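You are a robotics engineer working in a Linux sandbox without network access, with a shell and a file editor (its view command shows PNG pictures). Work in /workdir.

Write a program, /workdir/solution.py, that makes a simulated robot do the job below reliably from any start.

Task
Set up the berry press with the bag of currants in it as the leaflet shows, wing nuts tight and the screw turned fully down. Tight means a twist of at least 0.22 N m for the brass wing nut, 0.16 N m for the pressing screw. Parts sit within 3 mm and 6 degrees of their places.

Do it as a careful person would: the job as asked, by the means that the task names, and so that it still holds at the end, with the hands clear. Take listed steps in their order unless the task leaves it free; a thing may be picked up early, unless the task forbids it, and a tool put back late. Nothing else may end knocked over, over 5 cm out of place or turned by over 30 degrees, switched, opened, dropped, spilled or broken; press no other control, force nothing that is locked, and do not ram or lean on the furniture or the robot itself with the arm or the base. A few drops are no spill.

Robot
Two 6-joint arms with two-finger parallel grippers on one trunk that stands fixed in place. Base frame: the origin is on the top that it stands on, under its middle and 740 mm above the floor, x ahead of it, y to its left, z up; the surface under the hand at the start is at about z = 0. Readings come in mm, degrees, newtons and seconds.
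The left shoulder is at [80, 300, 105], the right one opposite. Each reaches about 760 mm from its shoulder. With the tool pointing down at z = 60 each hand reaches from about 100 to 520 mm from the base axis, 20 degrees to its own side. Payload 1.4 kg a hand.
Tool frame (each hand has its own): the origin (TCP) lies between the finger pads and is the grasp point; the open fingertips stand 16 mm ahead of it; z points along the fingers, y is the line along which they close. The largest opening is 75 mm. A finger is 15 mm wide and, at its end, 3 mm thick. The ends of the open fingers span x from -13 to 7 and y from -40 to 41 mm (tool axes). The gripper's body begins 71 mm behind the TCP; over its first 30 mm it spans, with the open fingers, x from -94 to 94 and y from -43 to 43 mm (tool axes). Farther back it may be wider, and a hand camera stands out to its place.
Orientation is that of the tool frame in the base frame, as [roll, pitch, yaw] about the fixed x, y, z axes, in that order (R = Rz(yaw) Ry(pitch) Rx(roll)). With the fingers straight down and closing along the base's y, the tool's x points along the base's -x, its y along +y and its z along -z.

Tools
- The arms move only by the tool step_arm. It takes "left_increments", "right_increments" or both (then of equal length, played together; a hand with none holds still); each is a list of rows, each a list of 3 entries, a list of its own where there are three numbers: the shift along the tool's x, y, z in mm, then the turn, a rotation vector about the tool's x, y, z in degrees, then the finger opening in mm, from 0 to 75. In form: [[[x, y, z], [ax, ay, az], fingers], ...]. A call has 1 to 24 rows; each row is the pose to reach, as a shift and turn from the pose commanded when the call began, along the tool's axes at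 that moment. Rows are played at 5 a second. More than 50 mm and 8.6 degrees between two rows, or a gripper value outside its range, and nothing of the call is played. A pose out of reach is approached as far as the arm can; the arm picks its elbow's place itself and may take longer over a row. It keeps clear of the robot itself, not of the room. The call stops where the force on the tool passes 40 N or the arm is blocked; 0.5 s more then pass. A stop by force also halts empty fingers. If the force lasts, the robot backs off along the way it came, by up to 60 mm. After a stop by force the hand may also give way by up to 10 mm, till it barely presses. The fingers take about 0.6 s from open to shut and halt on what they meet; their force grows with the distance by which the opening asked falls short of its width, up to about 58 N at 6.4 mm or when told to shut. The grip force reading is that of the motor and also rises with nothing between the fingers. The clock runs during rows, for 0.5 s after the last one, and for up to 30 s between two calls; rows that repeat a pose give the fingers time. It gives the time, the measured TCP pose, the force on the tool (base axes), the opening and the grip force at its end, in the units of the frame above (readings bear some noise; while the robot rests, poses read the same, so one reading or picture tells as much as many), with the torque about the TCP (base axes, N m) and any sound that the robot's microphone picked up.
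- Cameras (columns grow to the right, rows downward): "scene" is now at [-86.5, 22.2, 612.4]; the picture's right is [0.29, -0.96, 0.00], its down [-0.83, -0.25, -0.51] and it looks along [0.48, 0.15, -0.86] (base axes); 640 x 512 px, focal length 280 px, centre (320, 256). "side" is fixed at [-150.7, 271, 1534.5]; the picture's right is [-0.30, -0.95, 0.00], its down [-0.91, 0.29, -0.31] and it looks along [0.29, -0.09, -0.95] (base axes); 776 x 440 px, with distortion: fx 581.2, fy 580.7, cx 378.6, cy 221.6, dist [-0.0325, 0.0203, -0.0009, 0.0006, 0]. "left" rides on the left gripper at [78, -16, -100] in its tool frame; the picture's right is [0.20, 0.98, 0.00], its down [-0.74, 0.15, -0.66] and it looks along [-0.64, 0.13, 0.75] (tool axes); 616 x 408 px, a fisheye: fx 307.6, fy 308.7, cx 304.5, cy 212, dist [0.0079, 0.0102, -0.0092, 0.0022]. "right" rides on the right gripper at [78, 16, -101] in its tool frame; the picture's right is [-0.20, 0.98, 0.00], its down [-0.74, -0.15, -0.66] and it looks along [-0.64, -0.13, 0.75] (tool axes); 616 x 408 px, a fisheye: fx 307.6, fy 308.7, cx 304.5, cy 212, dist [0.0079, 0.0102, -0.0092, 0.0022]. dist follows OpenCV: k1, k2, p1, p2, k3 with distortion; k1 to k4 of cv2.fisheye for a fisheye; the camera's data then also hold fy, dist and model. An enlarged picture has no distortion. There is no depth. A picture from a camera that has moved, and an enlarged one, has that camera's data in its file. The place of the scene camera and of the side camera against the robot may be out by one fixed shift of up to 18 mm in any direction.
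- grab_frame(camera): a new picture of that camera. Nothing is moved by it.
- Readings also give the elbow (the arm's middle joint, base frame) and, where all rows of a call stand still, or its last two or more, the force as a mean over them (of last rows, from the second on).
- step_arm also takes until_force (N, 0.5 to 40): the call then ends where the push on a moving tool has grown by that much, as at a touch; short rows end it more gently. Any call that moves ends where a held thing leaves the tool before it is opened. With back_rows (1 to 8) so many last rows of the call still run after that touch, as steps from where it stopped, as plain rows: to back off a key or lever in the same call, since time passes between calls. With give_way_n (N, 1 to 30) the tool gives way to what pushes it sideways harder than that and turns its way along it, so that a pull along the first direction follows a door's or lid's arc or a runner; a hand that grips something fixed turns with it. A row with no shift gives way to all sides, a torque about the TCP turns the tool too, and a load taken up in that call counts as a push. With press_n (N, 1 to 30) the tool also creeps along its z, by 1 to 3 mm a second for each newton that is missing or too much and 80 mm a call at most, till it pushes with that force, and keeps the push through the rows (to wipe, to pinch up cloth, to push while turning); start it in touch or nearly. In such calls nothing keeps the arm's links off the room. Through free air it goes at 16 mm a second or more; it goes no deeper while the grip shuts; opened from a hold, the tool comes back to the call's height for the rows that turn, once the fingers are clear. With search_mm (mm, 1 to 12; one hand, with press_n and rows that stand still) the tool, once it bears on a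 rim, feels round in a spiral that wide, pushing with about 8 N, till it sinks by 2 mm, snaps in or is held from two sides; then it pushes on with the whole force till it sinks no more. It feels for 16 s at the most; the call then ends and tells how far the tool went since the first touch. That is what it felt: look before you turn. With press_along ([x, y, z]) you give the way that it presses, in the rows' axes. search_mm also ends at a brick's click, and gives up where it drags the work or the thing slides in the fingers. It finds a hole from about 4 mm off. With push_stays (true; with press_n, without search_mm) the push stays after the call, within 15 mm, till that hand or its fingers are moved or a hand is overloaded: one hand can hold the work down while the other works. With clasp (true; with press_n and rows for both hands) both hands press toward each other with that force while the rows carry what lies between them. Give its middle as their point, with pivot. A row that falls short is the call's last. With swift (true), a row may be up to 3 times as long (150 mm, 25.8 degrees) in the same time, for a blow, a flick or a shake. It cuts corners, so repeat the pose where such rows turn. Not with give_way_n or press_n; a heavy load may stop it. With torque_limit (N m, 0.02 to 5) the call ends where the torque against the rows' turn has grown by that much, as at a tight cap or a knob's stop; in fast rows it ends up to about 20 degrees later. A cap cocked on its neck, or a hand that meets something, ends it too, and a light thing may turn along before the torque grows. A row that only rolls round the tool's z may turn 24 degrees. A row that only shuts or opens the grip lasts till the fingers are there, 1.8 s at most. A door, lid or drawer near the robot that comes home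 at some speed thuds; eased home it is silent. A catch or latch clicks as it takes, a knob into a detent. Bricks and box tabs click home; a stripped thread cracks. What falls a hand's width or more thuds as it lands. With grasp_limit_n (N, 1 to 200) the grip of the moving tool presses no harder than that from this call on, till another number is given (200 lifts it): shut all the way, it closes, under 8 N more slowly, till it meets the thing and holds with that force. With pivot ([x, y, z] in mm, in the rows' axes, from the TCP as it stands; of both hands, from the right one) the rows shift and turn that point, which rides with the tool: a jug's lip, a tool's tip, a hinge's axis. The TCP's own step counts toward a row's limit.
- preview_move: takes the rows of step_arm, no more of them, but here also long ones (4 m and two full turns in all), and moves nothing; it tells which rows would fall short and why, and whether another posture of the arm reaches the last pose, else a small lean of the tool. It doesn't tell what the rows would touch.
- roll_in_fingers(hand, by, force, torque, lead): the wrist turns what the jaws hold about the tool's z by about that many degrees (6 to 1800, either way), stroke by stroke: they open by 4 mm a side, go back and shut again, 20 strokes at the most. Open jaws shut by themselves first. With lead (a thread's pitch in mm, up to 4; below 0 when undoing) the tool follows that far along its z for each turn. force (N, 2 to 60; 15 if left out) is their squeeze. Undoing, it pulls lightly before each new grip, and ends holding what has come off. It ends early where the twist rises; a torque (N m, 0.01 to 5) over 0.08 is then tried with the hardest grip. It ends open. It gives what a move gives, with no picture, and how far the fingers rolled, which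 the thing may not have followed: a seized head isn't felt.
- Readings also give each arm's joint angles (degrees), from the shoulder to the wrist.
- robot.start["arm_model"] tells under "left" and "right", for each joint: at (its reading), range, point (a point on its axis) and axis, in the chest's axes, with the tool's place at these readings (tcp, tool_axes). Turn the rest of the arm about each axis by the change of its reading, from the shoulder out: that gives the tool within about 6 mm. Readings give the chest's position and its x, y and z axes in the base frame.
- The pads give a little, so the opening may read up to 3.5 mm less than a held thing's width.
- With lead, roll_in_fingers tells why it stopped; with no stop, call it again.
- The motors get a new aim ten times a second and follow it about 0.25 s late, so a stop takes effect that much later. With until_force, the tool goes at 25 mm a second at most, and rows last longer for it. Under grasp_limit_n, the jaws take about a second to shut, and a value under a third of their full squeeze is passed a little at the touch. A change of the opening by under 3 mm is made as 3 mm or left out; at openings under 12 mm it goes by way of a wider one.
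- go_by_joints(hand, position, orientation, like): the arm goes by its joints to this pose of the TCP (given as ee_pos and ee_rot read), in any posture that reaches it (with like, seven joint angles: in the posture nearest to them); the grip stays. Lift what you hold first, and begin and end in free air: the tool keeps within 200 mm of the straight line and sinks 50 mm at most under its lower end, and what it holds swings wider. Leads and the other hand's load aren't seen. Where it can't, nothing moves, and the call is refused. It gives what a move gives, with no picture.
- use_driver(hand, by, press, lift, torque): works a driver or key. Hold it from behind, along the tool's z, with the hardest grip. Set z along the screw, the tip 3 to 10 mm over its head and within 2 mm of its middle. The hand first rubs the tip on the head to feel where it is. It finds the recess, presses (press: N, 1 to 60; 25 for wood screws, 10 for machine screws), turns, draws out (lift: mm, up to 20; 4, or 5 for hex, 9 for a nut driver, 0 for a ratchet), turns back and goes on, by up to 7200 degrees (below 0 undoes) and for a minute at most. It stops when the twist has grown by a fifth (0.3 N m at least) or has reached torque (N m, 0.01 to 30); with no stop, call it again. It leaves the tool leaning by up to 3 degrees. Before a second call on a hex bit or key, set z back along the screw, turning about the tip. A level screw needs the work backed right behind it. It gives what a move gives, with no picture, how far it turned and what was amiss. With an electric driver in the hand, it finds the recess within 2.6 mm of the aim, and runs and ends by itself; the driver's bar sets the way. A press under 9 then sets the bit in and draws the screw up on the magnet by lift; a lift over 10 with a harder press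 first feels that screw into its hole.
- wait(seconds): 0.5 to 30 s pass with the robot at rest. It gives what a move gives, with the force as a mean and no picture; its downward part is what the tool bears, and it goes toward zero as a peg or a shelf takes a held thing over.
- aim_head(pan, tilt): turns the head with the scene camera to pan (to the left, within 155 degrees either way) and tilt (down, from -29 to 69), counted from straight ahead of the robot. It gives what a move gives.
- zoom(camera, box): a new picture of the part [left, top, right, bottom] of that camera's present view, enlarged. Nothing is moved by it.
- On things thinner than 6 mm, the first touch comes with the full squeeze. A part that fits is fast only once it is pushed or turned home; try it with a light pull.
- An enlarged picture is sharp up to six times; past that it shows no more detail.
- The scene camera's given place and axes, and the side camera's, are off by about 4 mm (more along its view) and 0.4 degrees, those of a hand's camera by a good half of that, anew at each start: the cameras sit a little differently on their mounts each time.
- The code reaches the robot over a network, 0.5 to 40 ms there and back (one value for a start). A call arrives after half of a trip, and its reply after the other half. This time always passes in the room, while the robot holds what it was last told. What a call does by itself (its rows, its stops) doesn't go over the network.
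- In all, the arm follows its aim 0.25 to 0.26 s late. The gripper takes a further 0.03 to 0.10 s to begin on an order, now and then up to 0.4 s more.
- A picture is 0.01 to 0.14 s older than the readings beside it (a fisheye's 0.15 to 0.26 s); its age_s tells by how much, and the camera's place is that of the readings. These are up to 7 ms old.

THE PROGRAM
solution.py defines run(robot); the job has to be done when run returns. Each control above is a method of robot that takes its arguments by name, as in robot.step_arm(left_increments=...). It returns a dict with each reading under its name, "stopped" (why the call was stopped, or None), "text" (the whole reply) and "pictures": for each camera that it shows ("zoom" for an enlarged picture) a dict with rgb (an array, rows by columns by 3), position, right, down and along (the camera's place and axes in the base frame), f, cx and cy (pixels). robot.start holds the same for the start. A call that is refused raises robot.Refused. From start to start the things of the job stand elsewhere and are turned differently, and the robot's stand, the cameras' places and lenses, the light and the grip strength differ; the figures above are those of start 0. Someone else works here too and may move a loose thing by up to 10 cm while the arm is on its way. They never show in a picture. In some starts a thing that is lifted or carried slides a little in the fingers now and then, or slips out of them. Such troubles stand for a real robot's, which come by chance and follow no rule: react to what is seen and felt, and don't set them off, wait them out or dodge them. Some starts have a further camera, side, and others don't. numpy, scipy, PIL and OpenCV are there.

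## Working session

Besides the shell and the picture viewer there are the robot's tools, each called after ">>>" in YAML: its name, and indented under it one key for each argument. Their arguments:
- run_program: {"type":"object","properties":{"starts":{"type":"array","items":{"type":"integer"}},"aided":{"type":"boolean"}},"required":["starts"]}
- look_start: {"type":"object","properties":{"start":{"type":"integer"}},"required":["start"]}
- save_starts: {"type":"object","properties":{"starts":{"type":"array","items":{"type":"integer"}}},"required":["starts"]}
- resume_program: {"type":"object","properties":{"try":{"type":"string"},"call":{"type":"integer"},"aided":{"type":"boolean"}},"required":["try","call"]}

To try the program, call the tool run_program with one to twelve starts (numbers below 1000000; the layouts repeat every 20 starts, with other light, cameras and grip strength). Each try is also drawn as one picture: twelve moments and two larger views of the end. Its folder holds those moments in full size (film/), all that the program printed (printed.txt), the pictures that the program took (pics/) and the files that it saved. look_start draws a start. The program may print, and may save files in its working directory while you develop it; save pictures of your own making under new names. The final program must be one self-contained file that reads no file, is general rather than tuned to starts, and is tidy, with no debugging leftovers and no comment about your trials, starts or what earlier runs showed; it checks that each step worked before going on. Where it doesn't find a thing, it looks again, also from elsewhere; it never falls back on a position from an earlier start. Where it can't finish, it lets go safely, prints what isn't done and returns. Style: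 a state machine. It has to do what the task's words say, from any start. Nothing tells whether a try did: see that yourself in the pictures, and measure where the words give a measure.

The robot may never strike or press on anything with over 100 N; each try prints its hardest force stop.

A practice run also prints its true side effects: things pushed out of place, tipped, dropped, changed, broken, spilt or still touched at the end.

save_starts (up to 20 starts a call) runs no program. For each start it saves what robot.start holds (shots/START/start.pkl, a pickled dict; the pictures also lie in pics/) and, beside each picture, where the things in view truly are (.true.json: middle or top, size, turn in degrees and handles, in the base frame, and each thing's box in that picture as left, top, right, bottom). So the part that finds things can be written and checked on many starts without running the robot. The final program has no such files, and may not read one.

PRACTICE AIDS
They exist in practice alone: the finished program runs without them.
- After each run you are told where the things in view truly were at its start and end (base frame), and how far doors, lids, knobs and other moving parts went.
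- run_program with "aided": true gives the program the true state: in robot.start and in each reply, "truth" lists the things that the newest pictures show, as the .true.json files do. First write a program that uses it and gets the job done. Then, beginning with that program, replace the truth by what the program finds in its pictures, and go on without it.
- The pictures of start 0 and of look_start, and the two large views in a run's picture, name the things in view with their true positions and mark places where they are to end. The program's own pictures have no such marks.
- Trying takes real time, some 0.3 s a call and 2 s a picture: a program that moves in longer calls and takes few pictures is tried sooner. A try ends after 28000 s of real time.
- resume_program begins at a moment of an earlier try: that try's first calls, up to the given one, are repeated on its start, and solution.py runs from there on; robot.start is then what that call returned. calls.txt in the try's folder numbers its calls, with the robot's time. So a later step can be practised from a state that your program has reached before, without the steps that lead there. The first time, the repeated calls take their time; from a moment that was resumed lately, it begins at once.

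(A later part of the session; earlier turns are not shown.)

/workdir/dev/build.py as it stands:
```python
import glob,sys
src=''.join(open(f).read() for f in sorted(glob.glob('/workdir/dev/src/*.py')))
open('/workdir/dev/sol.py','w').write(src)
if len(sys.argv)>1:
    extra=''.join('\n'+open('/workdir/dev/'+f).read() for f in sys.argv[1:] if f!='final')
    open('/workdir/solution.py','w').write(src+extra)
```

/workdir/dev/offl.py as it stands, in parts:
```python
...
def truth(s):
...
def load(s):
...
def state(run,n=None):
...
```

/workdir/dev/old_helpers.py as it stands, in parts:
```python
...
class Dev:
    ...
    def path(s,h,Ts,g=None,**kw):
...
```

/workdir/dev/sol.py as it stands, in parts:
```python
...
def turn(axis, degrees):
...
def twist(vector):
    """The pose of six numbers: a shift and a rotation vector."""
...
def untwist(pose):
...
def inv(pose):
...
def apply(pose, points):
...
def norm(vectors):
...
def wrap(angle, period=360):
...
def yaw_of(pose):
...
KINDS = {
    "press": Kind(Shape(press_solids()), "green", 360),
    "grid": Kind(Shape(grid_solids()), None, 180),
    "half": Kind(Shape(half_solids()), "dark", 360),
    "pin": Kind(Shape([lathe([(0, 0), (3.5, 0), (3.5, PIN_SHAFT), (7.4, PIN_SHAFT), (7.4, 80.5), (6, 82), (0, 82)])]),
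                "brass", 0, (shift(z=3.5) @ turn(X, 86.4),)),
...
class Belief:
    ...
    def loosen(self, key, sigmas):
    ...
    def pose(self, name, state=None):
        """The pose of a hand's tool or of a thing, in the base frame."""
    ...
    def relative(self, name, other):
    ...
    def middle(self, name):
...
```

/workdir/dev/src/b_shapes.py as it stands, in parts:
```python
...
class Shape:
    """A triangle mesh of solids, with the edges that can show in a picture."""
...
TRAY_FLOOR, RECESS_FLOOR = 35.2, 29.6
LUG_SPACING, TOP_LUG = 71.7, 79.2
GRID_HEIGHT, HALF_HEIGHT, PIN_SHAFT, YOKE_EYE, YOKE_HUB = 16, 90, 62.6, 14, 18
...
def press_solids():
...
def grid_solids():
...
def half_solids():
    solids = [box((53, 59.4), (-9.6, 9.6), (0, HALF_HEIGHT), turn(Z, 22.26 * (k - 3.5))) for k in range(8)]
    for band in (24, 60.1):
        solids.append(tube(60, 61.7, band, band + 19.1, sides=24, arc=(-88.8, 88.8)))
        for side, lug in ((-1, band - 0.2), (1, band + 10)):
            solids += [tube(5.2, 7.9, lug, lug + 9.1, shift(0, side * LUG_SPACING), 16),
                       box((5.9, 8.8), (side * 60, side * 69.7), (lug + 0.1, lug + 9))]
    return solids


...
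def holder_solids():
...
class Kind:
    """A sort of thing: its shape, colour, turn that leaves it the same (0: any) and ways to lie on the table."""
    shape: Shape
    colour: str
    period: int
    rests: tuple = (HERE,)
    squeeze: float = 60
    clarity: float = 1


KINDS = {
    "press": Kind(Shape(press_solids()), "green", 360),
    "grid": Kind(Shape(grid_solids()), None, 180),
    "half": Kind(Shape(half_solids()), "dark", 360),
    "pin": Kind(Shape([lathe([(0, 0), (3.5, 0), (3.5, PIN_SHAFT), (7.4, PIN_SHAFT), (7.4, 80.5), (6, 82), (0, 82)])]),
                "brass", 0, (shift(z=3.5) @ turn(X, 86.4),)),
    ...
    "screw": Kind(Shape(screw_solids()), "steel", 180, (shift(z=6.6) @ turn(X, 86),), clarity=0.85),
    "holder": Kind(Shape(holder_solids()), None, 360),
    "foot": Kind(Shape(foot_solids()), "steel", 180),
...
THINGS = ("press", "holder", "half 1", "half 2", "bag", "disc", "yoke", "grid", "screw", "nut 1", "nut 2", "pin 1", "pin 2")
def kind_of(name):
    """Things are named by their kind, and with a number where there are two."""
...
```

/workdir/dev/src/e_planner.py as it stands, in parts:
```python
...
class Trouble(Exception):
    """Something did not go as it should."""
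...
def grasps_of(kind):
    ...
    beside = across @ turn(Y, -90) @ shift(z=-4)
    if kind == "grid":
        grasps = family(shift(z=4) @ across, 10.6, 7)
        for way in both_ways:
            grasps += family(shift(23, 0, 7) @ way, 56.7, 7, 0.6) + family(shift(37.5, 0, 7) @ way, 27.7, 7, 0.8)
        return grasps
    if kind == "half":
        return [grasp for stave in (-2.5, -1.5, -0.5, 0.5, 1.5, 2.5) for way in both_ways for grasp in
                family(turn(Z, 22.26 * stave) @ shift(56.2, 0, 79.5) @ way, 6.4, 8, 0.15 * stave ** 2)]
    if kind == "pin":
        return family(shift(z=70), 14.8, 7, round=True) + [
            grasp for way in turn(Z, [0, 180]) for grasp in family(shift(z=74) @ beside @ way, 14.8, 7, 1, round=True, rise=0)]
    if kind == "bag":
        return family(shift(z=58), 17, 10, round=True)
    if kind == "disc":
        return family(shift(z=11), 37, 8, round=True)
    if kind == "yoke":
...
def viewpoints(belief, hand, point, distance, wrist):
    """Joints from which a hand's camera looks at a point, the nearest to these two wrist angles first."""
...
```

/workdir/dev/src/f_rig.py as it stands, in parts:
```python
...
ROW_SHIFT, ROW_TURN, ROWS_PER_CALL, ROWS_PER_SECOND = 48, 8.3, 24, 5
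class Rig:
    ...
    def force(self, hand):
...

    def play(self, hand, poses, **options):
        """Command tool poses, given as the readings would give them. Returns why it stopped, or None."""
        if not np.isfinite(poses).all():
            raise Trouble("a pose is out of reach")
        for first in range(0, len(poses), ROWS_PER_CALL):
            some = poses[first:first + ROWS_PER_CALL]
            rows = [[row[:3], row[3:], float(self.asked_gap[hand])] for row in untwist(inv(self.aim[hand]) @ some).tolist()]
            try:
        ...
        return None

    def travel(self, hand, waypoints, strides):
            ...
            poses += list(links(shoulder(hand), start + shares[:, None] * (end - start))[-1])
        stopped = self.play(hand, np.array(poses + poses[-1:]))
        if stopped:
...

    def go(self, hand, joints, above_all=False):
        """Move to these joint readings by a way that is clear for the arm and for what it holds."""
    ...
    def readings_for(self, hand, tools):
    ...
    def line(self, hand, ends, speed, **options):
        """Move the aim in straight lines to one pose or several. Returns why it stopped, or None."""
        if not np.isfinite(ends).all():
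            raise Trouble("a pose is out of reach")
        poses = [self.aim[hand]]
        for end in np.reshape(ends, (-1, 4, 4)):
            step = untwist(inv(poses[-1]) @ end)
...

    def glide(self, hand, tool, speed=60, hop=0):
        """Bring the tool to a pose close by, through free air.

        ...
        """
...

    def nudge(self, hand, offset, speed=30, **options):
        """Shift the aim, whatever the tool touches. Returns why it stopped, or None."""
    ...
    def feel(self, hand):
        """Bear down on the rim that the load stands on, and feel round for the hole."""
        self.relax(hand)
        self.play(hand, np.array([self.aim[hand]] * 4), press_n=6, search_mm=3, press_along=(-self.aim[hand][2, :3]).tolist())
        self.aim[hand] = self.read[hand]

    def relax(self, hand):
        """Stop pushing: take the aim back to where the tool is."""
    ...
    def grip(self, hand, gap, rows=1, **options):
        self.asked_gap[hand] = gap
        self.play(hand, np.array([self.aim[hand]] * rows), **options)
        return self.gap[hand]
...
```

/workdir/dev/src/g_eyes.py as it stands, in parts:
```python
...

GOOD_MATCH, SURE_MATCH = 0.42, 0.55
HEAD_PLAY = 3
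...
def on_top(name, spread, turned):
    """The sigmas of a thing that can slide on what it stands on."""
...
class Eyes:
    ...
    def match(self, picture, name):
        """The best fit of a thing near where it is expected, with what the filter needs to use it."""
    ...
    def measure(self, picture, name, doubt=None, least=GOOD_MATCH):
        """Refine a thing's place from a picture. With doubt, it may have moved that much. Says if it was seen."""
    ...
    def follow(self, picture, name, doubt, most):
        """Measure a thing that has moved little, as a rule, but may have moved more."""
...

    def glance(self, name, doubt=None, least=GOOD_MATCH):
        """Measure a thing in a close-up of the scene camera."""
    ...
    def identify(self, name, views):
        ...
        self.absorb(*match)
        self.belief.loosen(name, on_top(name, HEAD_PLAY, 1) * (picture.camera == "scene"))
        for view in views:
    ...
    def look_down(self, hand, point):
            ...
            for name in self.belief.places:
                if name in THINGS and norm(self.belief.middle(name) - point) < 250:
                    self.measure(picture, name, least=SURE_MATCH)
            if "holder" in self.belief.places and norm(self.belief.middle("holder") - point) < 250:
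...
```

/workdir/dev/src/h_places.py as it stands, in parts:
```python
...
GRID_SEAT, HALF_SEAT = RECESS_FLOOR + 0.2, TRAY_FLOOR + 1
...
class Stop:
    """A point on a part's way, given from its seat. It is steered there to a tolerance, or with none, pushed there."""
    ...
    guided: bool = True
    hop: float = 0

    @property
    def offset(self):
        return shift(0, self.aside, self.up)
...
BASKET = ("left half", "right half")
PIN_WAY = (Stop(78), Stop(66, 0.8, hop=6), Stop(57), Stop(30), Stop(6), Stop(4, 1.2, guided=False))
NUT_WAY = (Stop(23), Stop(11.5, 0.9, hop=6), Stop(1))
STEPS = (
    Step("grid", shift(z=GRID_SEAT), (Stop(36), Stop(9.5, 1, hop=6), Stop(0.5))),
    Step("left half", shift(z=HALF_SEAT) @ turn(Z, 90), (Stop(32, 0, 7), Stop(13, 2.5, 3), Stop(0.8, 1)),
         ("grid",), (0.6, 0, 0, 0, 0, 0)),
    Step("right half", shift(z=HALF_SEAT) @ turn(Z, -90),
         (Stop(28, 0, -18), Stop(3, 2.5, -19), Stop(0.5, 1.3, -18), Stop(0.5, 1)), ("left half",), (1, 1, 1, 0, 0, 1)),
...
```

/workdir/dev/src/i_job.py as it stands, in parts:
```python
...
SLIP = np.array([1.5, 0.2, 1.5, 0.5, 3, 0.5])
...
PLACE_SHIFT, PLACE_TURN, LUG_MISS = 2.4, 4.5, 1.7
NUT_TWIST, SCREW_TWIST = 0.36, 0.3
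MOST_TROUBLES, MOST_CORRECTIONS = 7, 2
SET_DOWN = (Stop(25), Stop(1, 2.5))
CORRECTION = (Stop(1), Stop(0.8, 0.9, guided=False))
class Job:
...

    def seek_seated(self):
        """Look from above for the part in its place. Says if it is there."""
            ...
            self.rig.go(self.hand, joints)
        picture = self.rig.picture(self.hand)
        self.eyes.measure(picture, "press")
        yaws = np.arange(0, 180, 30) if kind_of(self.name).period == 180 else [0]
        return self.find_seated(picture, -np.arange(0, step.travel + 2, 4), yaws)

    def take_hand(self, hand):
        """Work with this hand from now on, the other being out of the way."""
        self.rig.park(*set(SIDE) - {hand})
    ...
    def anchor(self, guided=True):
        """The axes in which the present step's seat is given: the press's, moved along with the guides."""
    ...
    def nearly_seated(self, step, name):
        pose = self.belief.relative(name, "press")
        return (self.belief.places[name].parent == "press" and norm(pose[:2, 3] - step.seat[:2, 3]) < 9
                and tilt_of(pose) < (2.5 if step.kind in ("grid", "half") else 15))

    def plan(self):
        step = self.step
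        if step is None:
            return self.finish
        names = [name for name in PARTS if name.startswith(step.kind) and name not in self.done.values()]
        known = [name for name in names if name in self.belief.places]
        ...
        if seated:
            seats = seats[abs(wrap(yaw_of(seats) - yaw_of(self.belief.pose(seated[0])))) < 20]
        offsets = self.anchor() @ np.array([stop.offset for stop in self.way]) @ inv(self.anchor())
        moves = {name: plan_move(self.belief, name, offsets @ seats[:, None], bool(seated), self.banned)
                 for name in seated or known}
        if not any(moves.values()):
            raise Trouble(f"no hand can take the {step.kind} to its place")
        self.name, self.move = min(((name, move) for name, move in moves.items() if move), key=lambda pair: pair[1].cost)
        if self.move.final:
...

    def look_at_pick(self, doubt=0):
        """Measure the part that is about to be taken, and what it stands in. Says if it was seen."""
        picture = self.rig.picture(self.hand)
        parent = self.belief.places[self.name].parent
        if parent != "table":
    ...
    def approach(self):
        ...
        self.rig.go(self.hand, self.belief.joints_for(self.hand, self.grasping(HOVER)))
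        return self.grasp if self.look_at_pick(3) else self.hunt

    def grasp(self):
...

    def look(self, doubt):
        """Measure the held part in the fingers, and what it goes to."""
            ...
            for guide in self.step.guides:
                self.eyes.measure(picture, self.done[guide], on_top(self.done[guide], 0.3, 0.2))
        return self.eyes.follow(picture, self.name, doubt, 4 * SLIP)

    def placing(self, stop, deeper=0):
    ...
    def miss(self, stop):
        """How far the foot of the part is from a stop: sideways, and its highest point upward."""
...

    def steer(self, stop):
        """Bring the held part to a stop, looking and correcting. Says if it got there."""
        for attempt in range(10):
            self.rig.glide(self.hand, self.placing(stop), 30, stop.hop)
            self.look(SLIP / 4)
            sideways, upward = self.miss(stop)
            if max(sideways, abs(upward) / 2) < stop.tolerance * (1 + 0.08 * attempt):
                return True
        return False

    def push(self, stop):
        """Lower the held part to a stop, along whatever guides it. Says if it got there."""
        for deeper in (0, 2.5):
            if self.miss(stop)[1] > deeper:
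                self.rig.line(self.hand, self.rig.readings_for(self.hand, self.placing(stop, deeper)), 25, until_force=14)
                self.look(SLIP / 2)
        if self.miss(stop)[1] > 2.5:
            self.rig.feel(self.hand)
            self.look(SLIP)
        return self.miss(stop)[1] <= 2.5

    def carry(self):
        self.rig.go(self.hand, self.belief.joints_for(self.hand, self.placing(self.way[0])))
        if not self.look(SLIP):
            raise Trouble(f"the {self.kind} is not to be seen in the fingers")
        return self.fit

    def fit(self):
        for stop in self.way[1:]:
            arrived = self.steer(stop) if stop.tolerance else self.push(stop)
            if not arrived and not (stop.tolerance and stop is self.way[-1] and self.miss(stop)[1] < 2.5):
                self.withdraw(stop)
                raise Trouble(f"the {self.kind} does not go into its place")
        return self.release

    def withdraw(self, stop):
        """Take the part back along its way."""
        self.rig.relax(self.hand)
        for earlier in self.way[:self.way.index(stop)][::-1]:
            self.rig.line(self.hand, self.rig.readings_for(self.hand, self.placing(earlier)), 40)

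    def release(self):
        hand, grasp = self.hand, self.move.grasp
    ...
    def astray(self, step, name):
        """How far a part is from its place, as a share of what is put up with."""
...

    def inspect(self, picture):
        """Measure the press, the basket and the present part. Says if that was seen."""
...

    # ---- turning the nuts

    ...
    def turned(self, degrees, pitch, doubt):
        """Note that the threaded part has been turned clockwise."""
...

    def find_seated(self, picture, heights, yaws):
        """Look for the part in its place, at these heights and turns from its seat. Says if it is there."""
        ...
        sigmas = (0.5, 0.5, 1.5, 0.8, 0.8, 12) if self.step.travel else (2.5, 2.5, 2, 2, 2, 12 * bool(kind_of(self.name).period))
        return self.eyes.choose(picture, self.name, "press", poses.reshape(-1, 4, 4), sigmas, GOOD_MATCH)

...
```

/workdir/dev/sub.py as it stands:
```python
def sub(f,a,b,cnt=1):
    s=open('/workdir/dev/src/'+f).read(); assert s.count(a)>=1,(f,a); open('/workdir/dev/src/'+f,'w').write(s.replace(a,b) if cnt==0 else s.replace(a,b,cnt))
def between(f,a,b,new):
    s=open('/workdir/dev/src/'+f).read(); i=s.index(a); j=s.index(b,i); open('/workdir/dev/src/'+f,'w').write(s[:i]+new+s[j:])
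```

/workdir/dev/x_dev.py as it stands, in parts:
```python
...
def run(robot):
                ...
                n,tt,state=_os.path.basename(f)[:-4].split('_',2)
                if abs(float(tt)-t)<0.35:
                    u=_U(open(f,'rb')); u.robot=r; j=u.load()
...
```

```bash
cd /workdir/dev; export OMP_NUM_THREADS=1; rm -rf src_bak2; cp -r src src_bak2; cat > e1.py <<'E'
from sub import *
# rows
sub('f_rig.py','''    def play(self, hand, poses, **options):
        """Command tool poses, given as the readings would give them. Returns why it stopped, or None."""
        if not np.isfinite(poses).all():
            raise Trouble("a pose is out of reach")
        for first in range(0, len(poses), ROWS_PER_CALL):
            some = poses[first:first + ROWS_PER_CALL]
''','''    def play(self, hand, ends, limits=(ROW_SHIFT, ROW_TURN), **options):
        """Command tool poses, given as the readings would give them. Returns why it stopped, or None."""
        if not np.isfinite(ends).all():
            raise Trouble("a pose is out of reach")
        poses = [self.aim[hand]]
        for end in ends:
            step = untwist(inv(poses[-1]) @ end)
            count = int((norm(step.reshape(2, 3)) / limits).max()) + 1
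            poses += list(poses[-1] @ twist(np.linspace(0, 1, count + 1)[1:, None] * step))
        for first in range(1, len(poses), ROWS_PER_CALL):
            some = np.array(poses[first:first + ROWS_PER_CALL])
''')
between('f_rig.py','''        if not np.isfinite(ends).all():
            raise Trouble("a pose is out of reach")
        poses = [self.aim[hand]]
        for end in np.reshape(ends''','''    def glide(''','''        return self.play(hand, np.reshape(ends, (-1, 4, 4)).repeat(2, 0), (speed / ROWS_PER_SECOND, 5), **options)

''')
sub('f_rig.py','stopped = self.play(hand, np.array(poses + poses[-1:]))','stopped = self.play(hand, poses + poses[-1:])')
sub('f_rig.py','np.array([self.aim[hand]] * 4)','[self.aim[hand]] * 4')
sub('f_rig.py','np.array([self.aim[hand]] * rows)','[self.aim[hand]] * rows')
# mistakes
sub('b_shapes.py','''    """A sort of thing: its shape, colour, turn that leaves it the same (0: any) and ways to lie on the table."""''',
'''    """A sort of thing: its shape, colour, turn that leaves it the same (0: any) and ways to lie on the table.

    Its likenesses are the turns in which it can be mistaken for itself.
    """''')
sub('b_shapes.py','''    clarity: float = 1
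''','''    clarity: float = 1
    likenesses: tuple = ()
''')
sub('b_shapes.py','''    "grid": Kind(Shape(grid_solids()), None, 180),
    "half": Kind(Shape(half_solids()), "dark", 360),
''','''    "grid": Kind(Shape(grid_solids()), None, 180, likenesses=(30, 60, 90, 120, 150)),
    "half": Kind(Shape(half_solids()), "dark", 360, likenesses=tuple(STAVE * k for k in (-3, -2, -1, 1, 2, 3))),
''')
sub('b_shapes.py','Kind(Shape(press_solids()), "green", 360)','Kind(Shape(press_solids()), "green", 360, likenesses=(180,))')
sub('b_shapes.py','Kind(Shape(holder_solids()), None, 360)','Kind(Shape(holder_solids()), None, 360, likenesses=(180,))')
sub('b_shapes.py','turn(Z, 22.26 * (k - 3.5))','turn(Z, STAVE * (k - 3.5))')
sub('b_shapes.py','LUG_SPACING, TOP_LUG = 71.7, 79.2','LUG_SPACING, TOP_LUG, STAVE = 71.7, 79.2, 22.26')
sub('e_planner.py','22.26 * stave','STAVE * stave')
sub('g_eyes.py','''    def glance(self''','''    def mistaken(self, picture, name):
        """Turn a thing to that one of its likenesses which the picture bears out best. Says if it was wrong."""
        place, before = self.belief.places[name], self.belief.covariance.copy()
        remainder = place.remainder
        self.belief.loosen(name, on_top(name, 1.5, 6))

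        def quality(yaw):
            place.remainder = remainder @ turn(Z, yaw)
            found = self.match(picture, name)[0]
            return found.quality - 0.02 * bool(yaw) if found else 0

        best = max((0, *kind_of(name).likenesses), key=quality) if kind_of(name).likenesses else 0
        place.remainder = remainder @ turn(Z, best)
        if best:
            self.measure(picture, name)
        else:
            self.belief.covariance = before
        return bool(best)

    def glance(self''')
sub('g_eyes.py','''        self.belief.loosen(name, on_top(name, HEAD_PLAY, 1)''','''        self.mistaken(picture, name)
        self.belief.loosen(name, on_top(name, HEAD_PLAY, 1)''')
sub('g_eyes.py','''if name in THINGS and norm(self.belief.middle(name) - point) < 250:
                    self.measure(picture, name, least=SURE_MATCH)''','''if name in THINGS and norm(self.belief.middle(name) - point) < 250:
                    self.measure(picture, name, least=SURE_MATCH)''')
# stops
sub('h_places.py','''    hop: float = 0

''','''    hop: float = 0
    speed: float = 25

''')
sub('h_places.py','Stop(57), Stop(30), Stop(6), Stop(4','Stop(57, speed=10), Stop(30, speed=10), Stop(6, speed=10),\n           Stop(4')
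# job
sub('i_job.py','''    def look_at_pick(self, doubt=0):
        """Measure the part that is about to be taken, and what it stands in. Says if it was seen."""
        picture = self.rig.picture(self.hand)
''','''    def look_at_pick(self, doubt=0, picture=None):
        """Measure the part that is about to be taken, and what it stands in. Says if it was seen."""
        picture = picture or self.rig.picture(self.hand)
''')
sub('i_job.py','''        return self.grasp if self.look_at_pick(3) else self.hunt
''','''        picture = self.rig.picture(self.hand)
        if not self.look_at_pick(3, picture):
            return self.hunt
        if self.belief.places[self.name].parent == "table" and self.eyes.mistaken(picture, self.name):
            raise Trouble(f"the {self.kind} is turned otherwise than it seemed")
        return self.grasp
''')
sub('i_job.py','''                self.eyes.measure(picture, self.done[guide], on_top(self.done[guide], 0.3, 0.2))
''','''                self.watch(picture, self.done[guide])
''')
sub('i_job.py','''    def look(self, doubt):''','''    def watch(self, picture, name):
        """Measure a part that has been put in its place. A half is light, and a touch may swing it."""
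        return self.eyes.follow(picture, name, on_top(name, 0.3, 0.2), on_top(name, 1, 1) * (4 if "half" in name else 1))

    def look(self, doubt):''')
between('i_job.py','    def steer(self','    def carry(','''    def steer(self, stop):
        """Bring the held part to a stop, looking and correcting. Says if it got there."""
        for attempt in range(10):
            self.rig.glide(self.hand, self.placing(stop), 30, stop.hop)
            self.look(SLIP / 4)
            sideways, upward = self.miss(stop)
            if max(sideways, abs(upward) / 2) < stop.tolerance * (1 + 0.08 * attempt):
                return True
            if norm(self.rig.force(self.hand)) > HINDRANCE or attempt and sideways > 1.5 * STRAY:
                break
        return stop is self.way[-1] and sideways < STRAY and upward < 2.5

    def push(self, stop):
        """Lower the held part to a stop, along whatever guides it. Says if it got there."""
        for deeper in (0, 2.5, 5):
            if self.miss(stop)[1] > min(deeper, 2.5):
                self.rig.line(self.hand, self.rig.readings_for(self.hand, self.placing(stop, deeper)), stop.speed, until_force=14)
                self.look(SLIP / 2)
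        if self.miss(stop)[1] > 2.5 and self.troubles[self.step.title] % 2:
            self.rig.feel(self.hand)
            self.look(SLIP)
        sideways, upward = self.miss(stop)
        return sideways < STRAY and upward <= 2.5

''')
between('i_job.py','    def fit(self','    def release(','''    def fit(self):
        for stop in self.way[1:]:
            if not (self.steer(stop) if stop.tolerance else self.push(stop)):
                self.withdraw(stop)
                raise Trouble(f"the {self.kind} does not go into its place")
        return self.release

    def withdraw(self, stop):
        """Take the part back along its way."""
        self.rig.relax(self.hand)
        way = self.way[:self.way.index(stop)][::-1]
        self.rig.nudge(self.hand, (0, 0, max(-self.miss(way[0])[1], 0)))
        self.rig.line(self.hand, self.rig.readings_for(self.hand, np.array([self.placing(earlier) for earlier in way])), 40)

''')
sub('i_job.py','NUT_TWIST, SCREW_TWIST','STRAY, HINDRANCE = 6, 16\nNUT_TWIST, SCREW_TWIST') if False else None
sub('i_job.py','NUT_TWIST, SCREW_TWIST = 0.36, 0.3\n','STRAY, HINDRANCE = 6, 16\nNUT_TWIST, SCREW_TWIST = 0.36, 0.3\n')
between('i_job.py','    def inspect(self','    # ---- turning the nuts','''    def lugs(self, title):
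        """How far the front and back lugs of a half are from their places."""
        lugs = np.array([(-LUG_SPACING, 0, HALF_SEAT + TOP_LUG), (LUG_SPACING, 0, HALF_SEAT + TOP_LUG)])
        return (apply(self.belief.relative(self.done[title], "press") @ inv(self.seats[title]), lugs) - lugs)[:, :2]

    def faults(self):
        """The steps whose parts are still to be got at and have to be set right, the worst first."""
        steps = [step for step in STEPS[:STEPS.index(self.step)] if not step.travel]
        steps = steps[1:] if self.step.title == "bag" else steps[-1:] if self.step.title in UNCOVERING else []
        faults = sorted((step.title for step in steps if self.astray(step, self.done[step.title]) > 1),
                        key=lambda title: self.corrections[title])
        if self.step.kind == "pin":
            lugs = {title: self.lugs(title)[int("front pin" in self.done):] for title in BASKET}
            if norm(np.subtract(*lugs.values())).max() > LUG_MISS:
                faults = sorted(BASKET, key=lambda title: -norm(lugs[title]).max()) + faults
        return [title for title in faults if self.corrections[title] < MOST_CORRECTIONS]

    def inspect(self, picture):
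        """Measure the press, the basket and the present part. Says if that was seen."""
        self.eyes.measure(picture, "press")
        for name in self.done.values():
            if name.startswith(("half", "pin")):
                self.watch(picture, name)
        return self.eyes.follow(picture, self.name, None, (2, 2, 8, 3, 3, 3))

    def check(self):
        """See that the part has come to rest in its place, and that those before it have kept theirs."""
        seen = self.inspect(self.rig.picture(self.hand))
        if self.kind == "pin":
            seen = self.inspect(self.overlook(self.belief.middle("press"))) or seen
        if not seen and not self.seek_seated():
            raise Trouble(f"the {self.kind} is not to be seen in its place")
        if not self.step.travel:
            self.seats[self.step.title] = self.move.seat
            self.done[self.step.title] = self.name
        return self.review

    def review(self):
        """Take up again a step whose part is not quite in its place."""
        for title in self.faults()[:1]:
            self.corrections[title] += 1
            del self.done[title]
        return self.plan

''')
between('i_job.py','    def seek_seated(','    def take_hand(','''    def overlook(self, point):
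        """A picture from above of a point of the press."""
        for joints in viewpoints(self.belief, self.hand, (*point[:2], max(point[2] + 20, 120)), 230, (0, 0))[:1]:
            self.rig.go(self.hand, joints)
        return self.rig.picture(self.hand)

    def seek_seated(self):
        """Look from above for the part in its place. Says if it is there."""
        picture = self.overlook((self.anchor() @ self.step.seat)[:3, 3])
        self.eyes.measure(picture, "press")
        yaws = np.arange(0, 180, 30) if kind_of(self.name).period == 180 else [0]
        return self.find_seated(picture, -np.arange(0, self.step.travel + 2, 4), yaws, FAIR_MATCH)

''')
sub('i_job.py','def find_seated(self, picture, heights, yaws):','def find_seated(self, picture, heights, yaws, least=GOOD_MATCH):')
sub('i_job.py','poses.reshape(-1, 4, 4), sigmas, GOOD_MATCH)','poses.reshape(-1, 4, 4), sigmas, least)')
sub('g_eyes.py','GOOD_MATCH, SURE_MATCH = 0.42, 0.55','GOOD_MATCH, FAIR_MATCH, SURE_MATCH = 0.42, 0.5, 0.55')
sub('i_job.py','''        return (self.belief.places[name].parent == "press" and norm(pose[:2, 3] - step.seat[:2, 3]) < 9
''','''        return (self.belief.places[name].parent == "press"
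                and norm(pose[:2, 3] - step.seat[:2, 3]) < (30 if step.kind == "half" else 9)
''')
sub('i_job.py','''            seats = seats[abs(wrap(yaw_of(seats) - yaw_of(self.belief.pose(seated[0])))) < 20]
''','''            turned = abs(wrap(yaw_of(seats) - yaw_of(self.belief.pose(seated[0]))))
            seats = seats[turned <= max(turned.min(), 20)]
''')
sub('i_job.py','''        if not any(moves.values()):
''','''        if not any(moves.values()):
            self.name = known[self.troubles[step.title] % len(known)]
''')
E
python3 e1.py && grep -n "UNCOVERING" src/*
```

```text
src/i_job.py:339:        steps = steps[1:] if self.step.title == "bag" else steps[-1:] if self.step.title in UNCOVERING else []
```

```bash
cd /workdir/dev; export OMP_NUM_THREADS=1; cat > e1.py <<'E'
from sub import *
between('i_job.py','    def faults(self','    def inspect(self','''    def review(self):
        """Take up again a step whose part is not quite in its place, while it can still be got at."""
        count = len(self.done)
        if self.step is not STEPS[count]:
            return
        steps = STEPS[1:count] if self.step.kind == "bag" else STEPS[count - 1:count]
        faults = [step.title for step in steps if not step.travel and self.astray(step, self.done[step.title]) > 1]
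        if self.step.kind == "pin":
            lugs = {title: self.lugs(title)[int("front pin" in self.done):] for title in BASKET}
            if norm(np.subtract(*lugs.values())).max() > LUG_MISS:
                faults = sorted(BASKET, key=lambda title: -norm(lugs[title]).max()) + faults
        for title in faults:
            if self.corrections[title] < MOST_CORRECTIONS:
                self.corrections[title] += 1
                del self.done[title]
                return

''')
between('i_job.py','''        return self.review

    def review(self):
        """Take up again a step whose part is not quite in its place."""''','    # ---- turning the nuts','''        return self.plan

''')
sub('i_job.py','''        step = self.step
        if step is None:
            return self.finish
''','''        if self.step is None:
            return self.finish
        self.review()
        step = self.step
''')
sub('i_job.py','''        if not any(moves.values()):
''','''        if not any(moves.values()):
            if seated and step.title in self.seats:
                self.done[step.title] = seated[0]
                return self.plan
''')
E
python3 e1.py; python3 build.py x_dev.py; cat > t18.py <<'E'
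from offl import *
j=state('027_start21',157); p=picture('027_start21',159) if 0 else None
import glob
print([os.path.basename(f) for f in glob.glob('/workdir/runs/027_start21/pics/15*.png')])
for n in (159,160,158):
    try: p=picture('027_start21',n); break
    except IndexError: pass
print(n); print(j.inspect(p)); 
for h in ('half 1','half 2'): print(untwist(j.belief.relative(h,'press')))
j=state('027_start22',99); b=j.belief
j=state('027_start22',101); b=j.belief; print(b.middle('half 2'),yaw_of(b.pose('half 2')))
for n in (102,101,103):
    try: p=picture('027_start22',n); break
    except IndexError: pass
t=time.time(); print(j.eyes.mistaken(p,'half 2'),time.time()-t); print(b.middle('half 2'),yaw_of(b.pose('half 2')), j.eyes.match(p,'half 2')[0].quality)
print({k:(apply(T,[KINDS['half'].shape.centre]),yaw_of(T)) for k,T in truth(22).items() if 'half' in k})
E
python3 t18.py
```

```text
['158_right.png', '154_right.png', '156_right.png', '152_right.png']
158
False
[-0.38  0.98 35.89 -0.03 -0.1  89.95]
[ -0.79   0.34  36.35   0.09  -0.05 -90.32]
[184.04 633.77  45.  ] -55.260218238523954
False 0.045008182525634766Traceback (most recent call last):
  File "/workdir/dev/t18.py", line 15, in <module>
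    t=time.time(); print(j.eyes.mistaken(p,'half 2'),time.time()-t); print(b.middle('half 2'),yaw_of(b.pose('half 2')), j.eyes.match(p,'half 2')[0].quality)
                                                                                                                        ^^^^^^^^^^^^^^^^^^^^^^^^^^^^^^^^^^^
AttributeError: 'NoneType' object has no attribute 'quality'
```

```bash
cd /workdir/dev; python3 - <<'E'
import json
c=json.load(open('cfg.json')); c['stop']=6; json.dump(c,open('cfg.json','w'))
E
ls ../runs/027_start21/pics | wc -l
```

```text
526
```

>>> resume_program:
  try: "027_start21"
  call: 157

```text
start 21: the program ran to its end; ended at 560 s after 309 calls; force stops 0; side effects: none; picture: runs/028_start21/film.png
truly, at the start (base frame, mm): wooden drain grid middle [420.0, 304.0, 8.0], turned 31.0 degrees; stave basket half middle [144.0, 147.0, 45.0], turned 106.0 degrees; stave basket half middle [402.0, 134.0, 45.0], turned -75.0 degrees; brass-headed pin middle [223.0, -505.0, 47.0], turned -54.0 degrees; brass-headed pin middle [256.0, -550.0, 47.0], turned -54.0 degrees; tied bag of currants middle [443.0, -2.0, 37.0], turned 99.0 degrees; green pressing disc middle [216.0, -331.0, 14.0], turned -101.0 degrees; green yoke middle [412.0, -374.0, 9.0], turned -76.0 degrees; brass wing nut middle [184.0, -67.0, 11.0], turned -86.0 degrees; brass wing nut middle [144.0, -160.0, 11.0], turned -130.0 degrees; pressing screw middle [208.0, -235.0, 11.0], turned 177.0 degrees; berry press leaflet middle [627.0, -193.0, 133.0], turned -92.0 degrees; pin holder middle [270.0, -505.0, 20.0], turned -54.0 degrees; must basin middle [640.0, 380.0, 43.0], turned -90.0 degrees
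truly, at the end (base frame, mm): wooden drain grid middle [301.0, -100.0, 38.0], turned -87.0 degrees; stave basket half middle [263.0, -129.0, 81.0], turned 36.0 degrees; stave basket half middle [320.0, -59.0, 81.0], turned -112.0 degrees; brass-headed pin middle [318.0, -122.0, 46.0], turned 61.0 degrees; brass-headed pin middle [242.0, -56.0, 94.0], turned 0.0 degrees; tied bag of currants middle [303.0, -102.0, 86.0], turned 156.0 degrees; green pressing disc middle [216.0, -331.0, 14.0], turned -101.0 degrees; green yoke middle [412.0, -374.0, 9.0], turned -76.0 degrees; brass wing nut middle [184.0, -67.0, 11.0], turned -86.0 degrees; brass wing nut middle [144.0, -160.0, 11.0], turned -130.0 degrees; pressing screw middle [208.0, -235.0, 11.0], turned 177.0 degrees
right half: the half does not go into its place
right half: the half does not go into its place
bag: the bag does not go into its place
bag: the bag does not go into its place
bag: the bag does not go into its place
bag: a pose is out of reach
bag: a pose is out of reach
bag: a pose is out of reach
bag: a pose is out of reach
bag: a pose is out of reach
Not done: left half, right half, back pin, bag, disc, yoke, left nut, right nut, screw
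done 5 {'right half': 2, 'bag': 8} {'left half': 2, 'right half': 2, 'back pin': 2} sim 560 wall 598 calls 467
```

```bash
cd /workdir/dev; export OMP_NUM_THREADS=1; head -1 ../runs/028_start21/log.txt; W=215 ./tr 028_start21 157 215 "half|pin 1" | sed 's/ 36.[0-9] -*0.[0-9] -*0.[0-9] / /g'
```

```text
[158 217] resumed /workdir/runs/027_start21/st/0158_217.40_plan.pkl 0.6572595368400396

[158 217] == plan | back pin pin 1
[158 217] == approach | back pin pin 2 right lean 32 w14.8 cost 1.7 final True
[159 222] >r 14r 223.6 -307.0 -41.1 | 40.6 -6.0 73.8 g29 F -1.1 1.0 -0.6 gap 28.3 0.1 
[160 222] == grasp | back pin pin 2
[161 223] >r 4r 3.5 2.6 23.6 | -0.5 -0.1 -0.4 g29 F -1.6 -0.3 0.8 gap 28.3 0.0 
[163 225] >r 5r 5.9 0.3 18.2 | -0.0 0.2 -0.0 g29 F -0.1 0.4 1.9 gap 28.3 0.0 
[165 226] >r 3r 0.0 0.0 0.0 g0 grasp_limit_n=60 F -1.7 0.7 0.0 gap 13.3 58.1 
[166 228] >r 6r -23.9 -1.4 -38.1 g0 F 0.3 2.2 -3.8 gap 13.3 57.7 
[167 228] == carry | back pin pin 2
[168 233] >r 24r 127.9 365.7 -186.4 | -28.5 1.1 -44.8 g0 F -2.6 -2.4 -3.5 gap 13.3 57.3  => r half 1 OK q0.80 -1.4 11.3 99.3 => r half 2 OK q0.73 -1.1 0.4 -90.3
[169 233] == fit | back pin pin 2
[170 235] >r 5r 6.0 8.3 9.8 | -1.8 -0.1 -4.6 g0 F 1.9 2.3 3.2 gap 13.3 57.8  => r half 1 OK q0.74 -1.4 11.7 99.3 => r half 2 OK q0.71 -1.2 0.6 -90.3
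[172 237] >r 5r -1.2 0.2 -1.5 | -0.7 -0.5 0.2 g0 F 2.4 2.9 1.4 gap 13.3 57.9  => r half 1 OK q0.71 -1.2 11.6 99.2 => r half 2 OK q0.74 -1.2 0.5 -90.3
[174 239] >r 6r 4.3 0.0 7.8 | -0.2 -0.2 0.3 g0 until_force=14 F -0.3 -0.1 -0.2 gap 13.3 58.0  => r half 1 OK q0.75 -1.2 11.8 99.2 => r half 2 OK q0.69 -1.3 0.6 -90.4
[176 243] >r 15r 13.5 -0.1 23.4 | 0.1 0.0 0.1 g0 until_force=14 F 1.9 1.9 1.6 gap 13.3 58.4  => r half 1 OK q0.70 -1.2 11.7 99.2 => r half 2 OK q0.63 -1.3 0.2 -90.4
[178 246] >r 14r 12.4 0.4 20.7 | -0.1 -0.1 0.2 g0 until_force=14 F 1.6 1.3 0.6 gap 13.3 57.9  => r half 1 OK q0.65 -1.2 11.9 35.9 -0.1 -0.2 99.1 => r half 2 OK q0.66 -1.1 0.1 -90.4
[180 248] >r 3r 1.3 -10.8 2.3 | 2.1 -0.1 3.8 g0 F 2.4 3.8 2.4 gap 13.3 58.0  => r half 1 OK q0.67 -1.2 12.1 35.9 -0.1 -0.2 98.9 => r half 2 OK q0.64 0.8 -1.6 -93.0
[182 249] >r 2r -1.4 -2.4 0.3 | 0.7 -0.2 0.4 g0 F 0.9 1.8 0.0 gap 13.3 57.8  => r half 1 OK q0.71 -0.8 12.2 35.9 -0.1 -0.3 99.0 => r half 2 OK q0.63 1.0 -3.0 -93.7
[184 250] >r 2r -0.5 -0.6 0.1 | 0.2 0.2 -0.2 g0 F -2.9 -1.8 -2.3 gap 13.3 57.9  => r half 1 OK q0.69 -0.8 12.2 35.9 -0.1 -0.3 99.0 => r half 2 OK q0.66 1.2 -3.7 -93.9
[186 251] >r 2r 0.5 -0.6 0.5 | 0.1 0.0 -0.1 g0 F -0.1 0.5 0.8 gap 13.3 58.3  => r half 1 OK q0.70 -0.8 12.3 35.9 -0.1 -0.3 99.0 => r half 2 OK q0.65 1.2 -3.9 -94.1
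[187 251] == release | back pin pin 2
[188 252] >r 1r -0.0 0.0 0.0 g29 F -0.7 -1.4 0.0 gap 28.3 0.0 
[189 254] >r 5r -10.7 -0.6 -38.3 | 0.3 -0.2 0.1 g29 F 0.6 -0.7 -1.6 gap 28.3 0.0 
[189 254] == check | back pin pin 2 => r half 1 OK q0.75 -0.5 12.4 35.9 -0.1 -0.3 99.4 => r half 2 OK q0.67 1.2 -3.9 -94.1
[190 254] see r pin 1 NO | on press -0.9 2.5 -0.5 1.0 0.6 -0.1 | press -72.6 2.5 52.3 1.2 0.3 29.9
[191 256] >r 8r 85.4 -42.9 -74.4 | -23.7 22.2 -9.2 g29 F 1.9 1.0 2.3 gap 28.3 0.1  => r half 1 OK q0.74 -0.3 12.5 35.9 -0.1 -0.3 99.3 => r half 2 OK q0.65 1.3 -3.7 -94.2 => r pin 1 OK q0.71 -71.6 3.1 5
[192 256] == plan | bag pin 2
[192 256] == approach | left half half 1 right lean 16 w6.4 cost 1.0 final True
[193 259] >r 7r -29.7 78.8 63.2 | 9.4 -0.1 -29.6 g22 F 0.6 1.3 1.9 gap 22.4 0.1  => r half 1 OK q0.71 -0.2 12.6 35.9 -0.1 -0.3 99.5
[194 259] == grasp | left half half 1
[195 261] >r 5r -0.1 -5.8 24.5 | 0.9 -0.3 -0.4 g22 F -0.3 0.9 1.7 gap 22.4 0.0  => r half 1 OK q0.70 -0.1 12.7 99.5
[197 263] >r 5r 2.7 -0.6 18.3 | 0.1 0.1 0.0 g22 F 1.4 1.2 2.0 gap 22.4 0.2  => r half 1 OK q0.71 -0.1 12.7 99.5
[199 264] >r 3r 0.0 0.0 0.0 g0 grasp_limit_n=60 F 2.5 1.8 3.1 gap 6.3 58.3  => r half 1 OK q0.71 -0.3 12.7 99.6
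[200 264] == fit | left half half 1
[201 265] >r 3r 0.5 -9.6 0.5 | 2.9 0.4 9.2 g0 F -3.0 -1.9 -0.1 gap 6.3 57.4  => r half 1 OK q0.71 0.7 3.3 90.6
[203 267] >r 2r 1.0 -1.5 -0.5 | 0.2 0.2 0.4 g0 F 0.5 0.5 -0.3 gap 6.3 57.4  => r half 1 OK q0.72 0.4 2.5 90.2
[205 268] >r 2r 0.6 -1.0 -0.3 | 0.1 0.3 0.1 g0 F -2.9 -1.7 -1.0 gap 6.3 58.4  => r half 1 OK q0.69 0.8 1.8 90.1
[207 269] >r 2r 0.8 -0.5 -0.3 | 0.1 0.1 0.1 g0 F 0.1 2.6 0.7 gap 6.3 58.7  => r half 1 OK q0.71 0.9 1.7 90.1
[209 270] >r 2r 0.8 -0.4 -0.3 | 0.1 0.1 0.0 g0 F 2.3 3.4 1.4 gap 6.3 58.1  => r half 1 OK q0.70 0.9 1.6 90.1
[211 271] >r 2r 0.7 -0.2 -0.3 | 0.1 0.2 0.1 g0 F -0.3 0.7 0.1 gap 6.3 57.5  => r half 1 OK q0.72 0.8 0.9 90.1
[212 271] == release | left half half 1
[213 272] >r 1r -0.0 0.0 0.0 g22 F 1.9 3.4 0.2 gap 22.4 0.0 
[214 274] >r 5r -3.9 -0.6 -39.6 | 0.6 0.2 -0.0 g22 F -1.9 -2.8 -2.0 gap 22.4 0.1 
[214 274] == check | left half half 1 => r half 2 OK q0.74 1.4 -4.1 -94.7 => r pin 1 OK q0.63 -71.5 2.4 51.6 1.0 0.9 30.0 => r half 1 OK q0.70 0.6 1.1 90.1
[215 274] == plan | bag half 1
[215 274] == approach | right half half 2 right lean 16 w6.4 cost 1.0 final True
```

```bash
cd /workdir/dev; export OMP_NUM_THREADS=1; cat > e1.py <<'E'
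from sub import *
between('i_job.py','    def lugs(self','    def review(self','''    def lugs(self):
        """For both halves, how far the lugs that still have to be pinned are from their places."""
        lugs = np.array([(LUG_SPACING, 0, 0), (-LUG_SPACING, 0, 0)])[:2 - ("front pin" in self.done)]
        return np.array([apply(self.belief.relative(self.done[title], "press") @ inv(self.seats[title]), lugs) - lugs
                         for title in BASKET])[..., :2]

    def lug_gap(self):
        return norm(np.subtract(*self.lugs())).max() if self.step.kind == "pin" else 0

''')
sub('i_job.py','''        if self.step.kind == "pin":
            lugs = {title: self.lugs(title)[int("front pin" in self.done):] for title in BASKET}
            if norm(np.subtract(*lugs.values())).max() > LUG_MISS:
                faults = sorted(BASKET, key=lambda title: -norm(lugs[title]).max()) + faults
''','''        if self.lug_gap() > LUG_MISS:
            faults = [BASKET[k] for k in np.argsort(-norm(self.lugs()).max(1))] + faults
''')
sub('i_job.py','''        lugs = np.array([(LUG_SPACING, 0, 0), (-LUG_SPACING, 0, 0)])[:2 - ("front pin" in self.done)]''',
'''        lugs = np.outer((1,) if "front pin" in self.done else (1, -1), (LUG_SPACING, 0, 0)) + (0, 0, HALF_SEAT + TOP_LUG)''')
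sub('i_job.py','''    def fit(self):
''','''    def fit(self):
        if self.move.final and self.way is not CORRECTION and self.lug_gap() > 2 * LUG_MISS:
            raise Trouble("the lugs are not in line")
''')
E
python3 e1.py; sed -i "s/if abs(float(tt)-t)<0.35:/if abs(float(tt)-t)<0.9 and int(n)==_CFG.get('call',int(n)):/" x_dev.py; cat > cf <<'E'
#!/usr/bin/env python3
import json,sys
c=json.load(open('/workdir/dev/cfg.json'))
for k in ('call','state','set'): c.pop(k,None)
c['stop']=99
for a in sys.argv[1:]:
    k,v=a.split('=',1)
    try: c[k]=json.loads(v)
    except ValueError: c[k]=v
json.dump(c,open('/workdir/dev/cfg.json','w'))
E
chmod +x cf; ./cf stop=6 call=157; python3 build.py x_dev.py
```

```text
(no output)
```

>>> resume_program:
  try: "027_start21"
  call: 157

```text
start 21: the program ran to its end; ended at 299 s after 82 calls; force stops 0; side effects: none; picture: runs/029_start21/film.png
truly, at the start (base frame, mm): wooden drain grid middle [420.0, 304.0, 8.0], turned 31.0 degrees; stave basket half middle [144.0, 147.0, 45.0], turned 106.0 degrees; stave basket half middle [402.0, 134.0, 45.0], turned -75.0 degrees; brass-headed pin middle [223.0, -505.0, 47.0], turned -54.0 degrees; brass-headed pin middle [256.0, -550.0, 47.0], turned -54.0 degrees; tied bag of currants middle [443.0, -2.0, 37.0], turned 99.0 degrees; green pressing disc middle [216.0, -331.0, 14.0], turned -101.0 degrees; green yoke middle [412.0, -374.0, 9.0], turned -76.0 degrees; brass wing nut middle [184.0, -67.0, 11.0], turned -86.0 degrees; brass wing nut middle [144.0, -160.0, 11.0], turned -130.0 degrees; pressing screw middle [208.0, -235.0, 11.0], turned 177.0 degrees; berry press leaflet middle [627.0, -193.0, 133.0], turned -92.0 degrees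; pin holder middle [270.0, -505.0, 20.0], turned -54.0 degrees; must basin middle [640.0, 380.0, 43.0], turned -90.0 degrees
truly, at the end (base frame, mm): wooden drain grid middle [300.0, -99.0, 38.0], turned -90.0 degrees; stave basket half middle [299.0, -125.0, 81.0], turned 90.0 degrees; stave basket half middle [300.0, -73.0, 81.0], turned -90.0 degrees; brass-headed pin middle [371.0, -99.0, 94.0], turned -1.0 degrees; brass-headed pin middle [227.0, -100.0, 94.0], turned 19.0 degrees; tied bag of currants middle [300.0, -98.0, 83.0], turned 145.0 degrees; green pressing disc middle [216.0, -331.0, 14.0], turned -101.0 degrees; green yoke middle [412.0, -374.0, 9.0], turned -76.0 degrees; brass wing nut middle [184.0, -67.0, 11.0], turned -86.0 degrees; brass wing nut middle [144.0, -160.0, 11.0], turned -130.0 degrees; pressing screw middle [208.0, -235.0, 11.0], turned 177.0 degrees; berry press leaflet middle [627.0, -193.0, 133.0], turned -92.0 degrees; pin holder middle [270.0, -505.0, 20.0], turned -54.0 degrees
done 6 {} {'left half': 1} sim 299 wall 146 calls 239
```

```bash
cd /workdir/dev; ./cf; sed -i "s/calls {_S\['n'\]}\")/calls {_S['n']} rss {__import__('resource').getrusage(0).ru_maxrss>>10}\")/" x_dev.py; python3 build.py x_dev.py; rm -rf ../runs/0[01][0-9]_*/{pics,ov} ../runs/02[0-6]_*/{pics,ov} 2>/dev/null
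```

```text
(no output)
```

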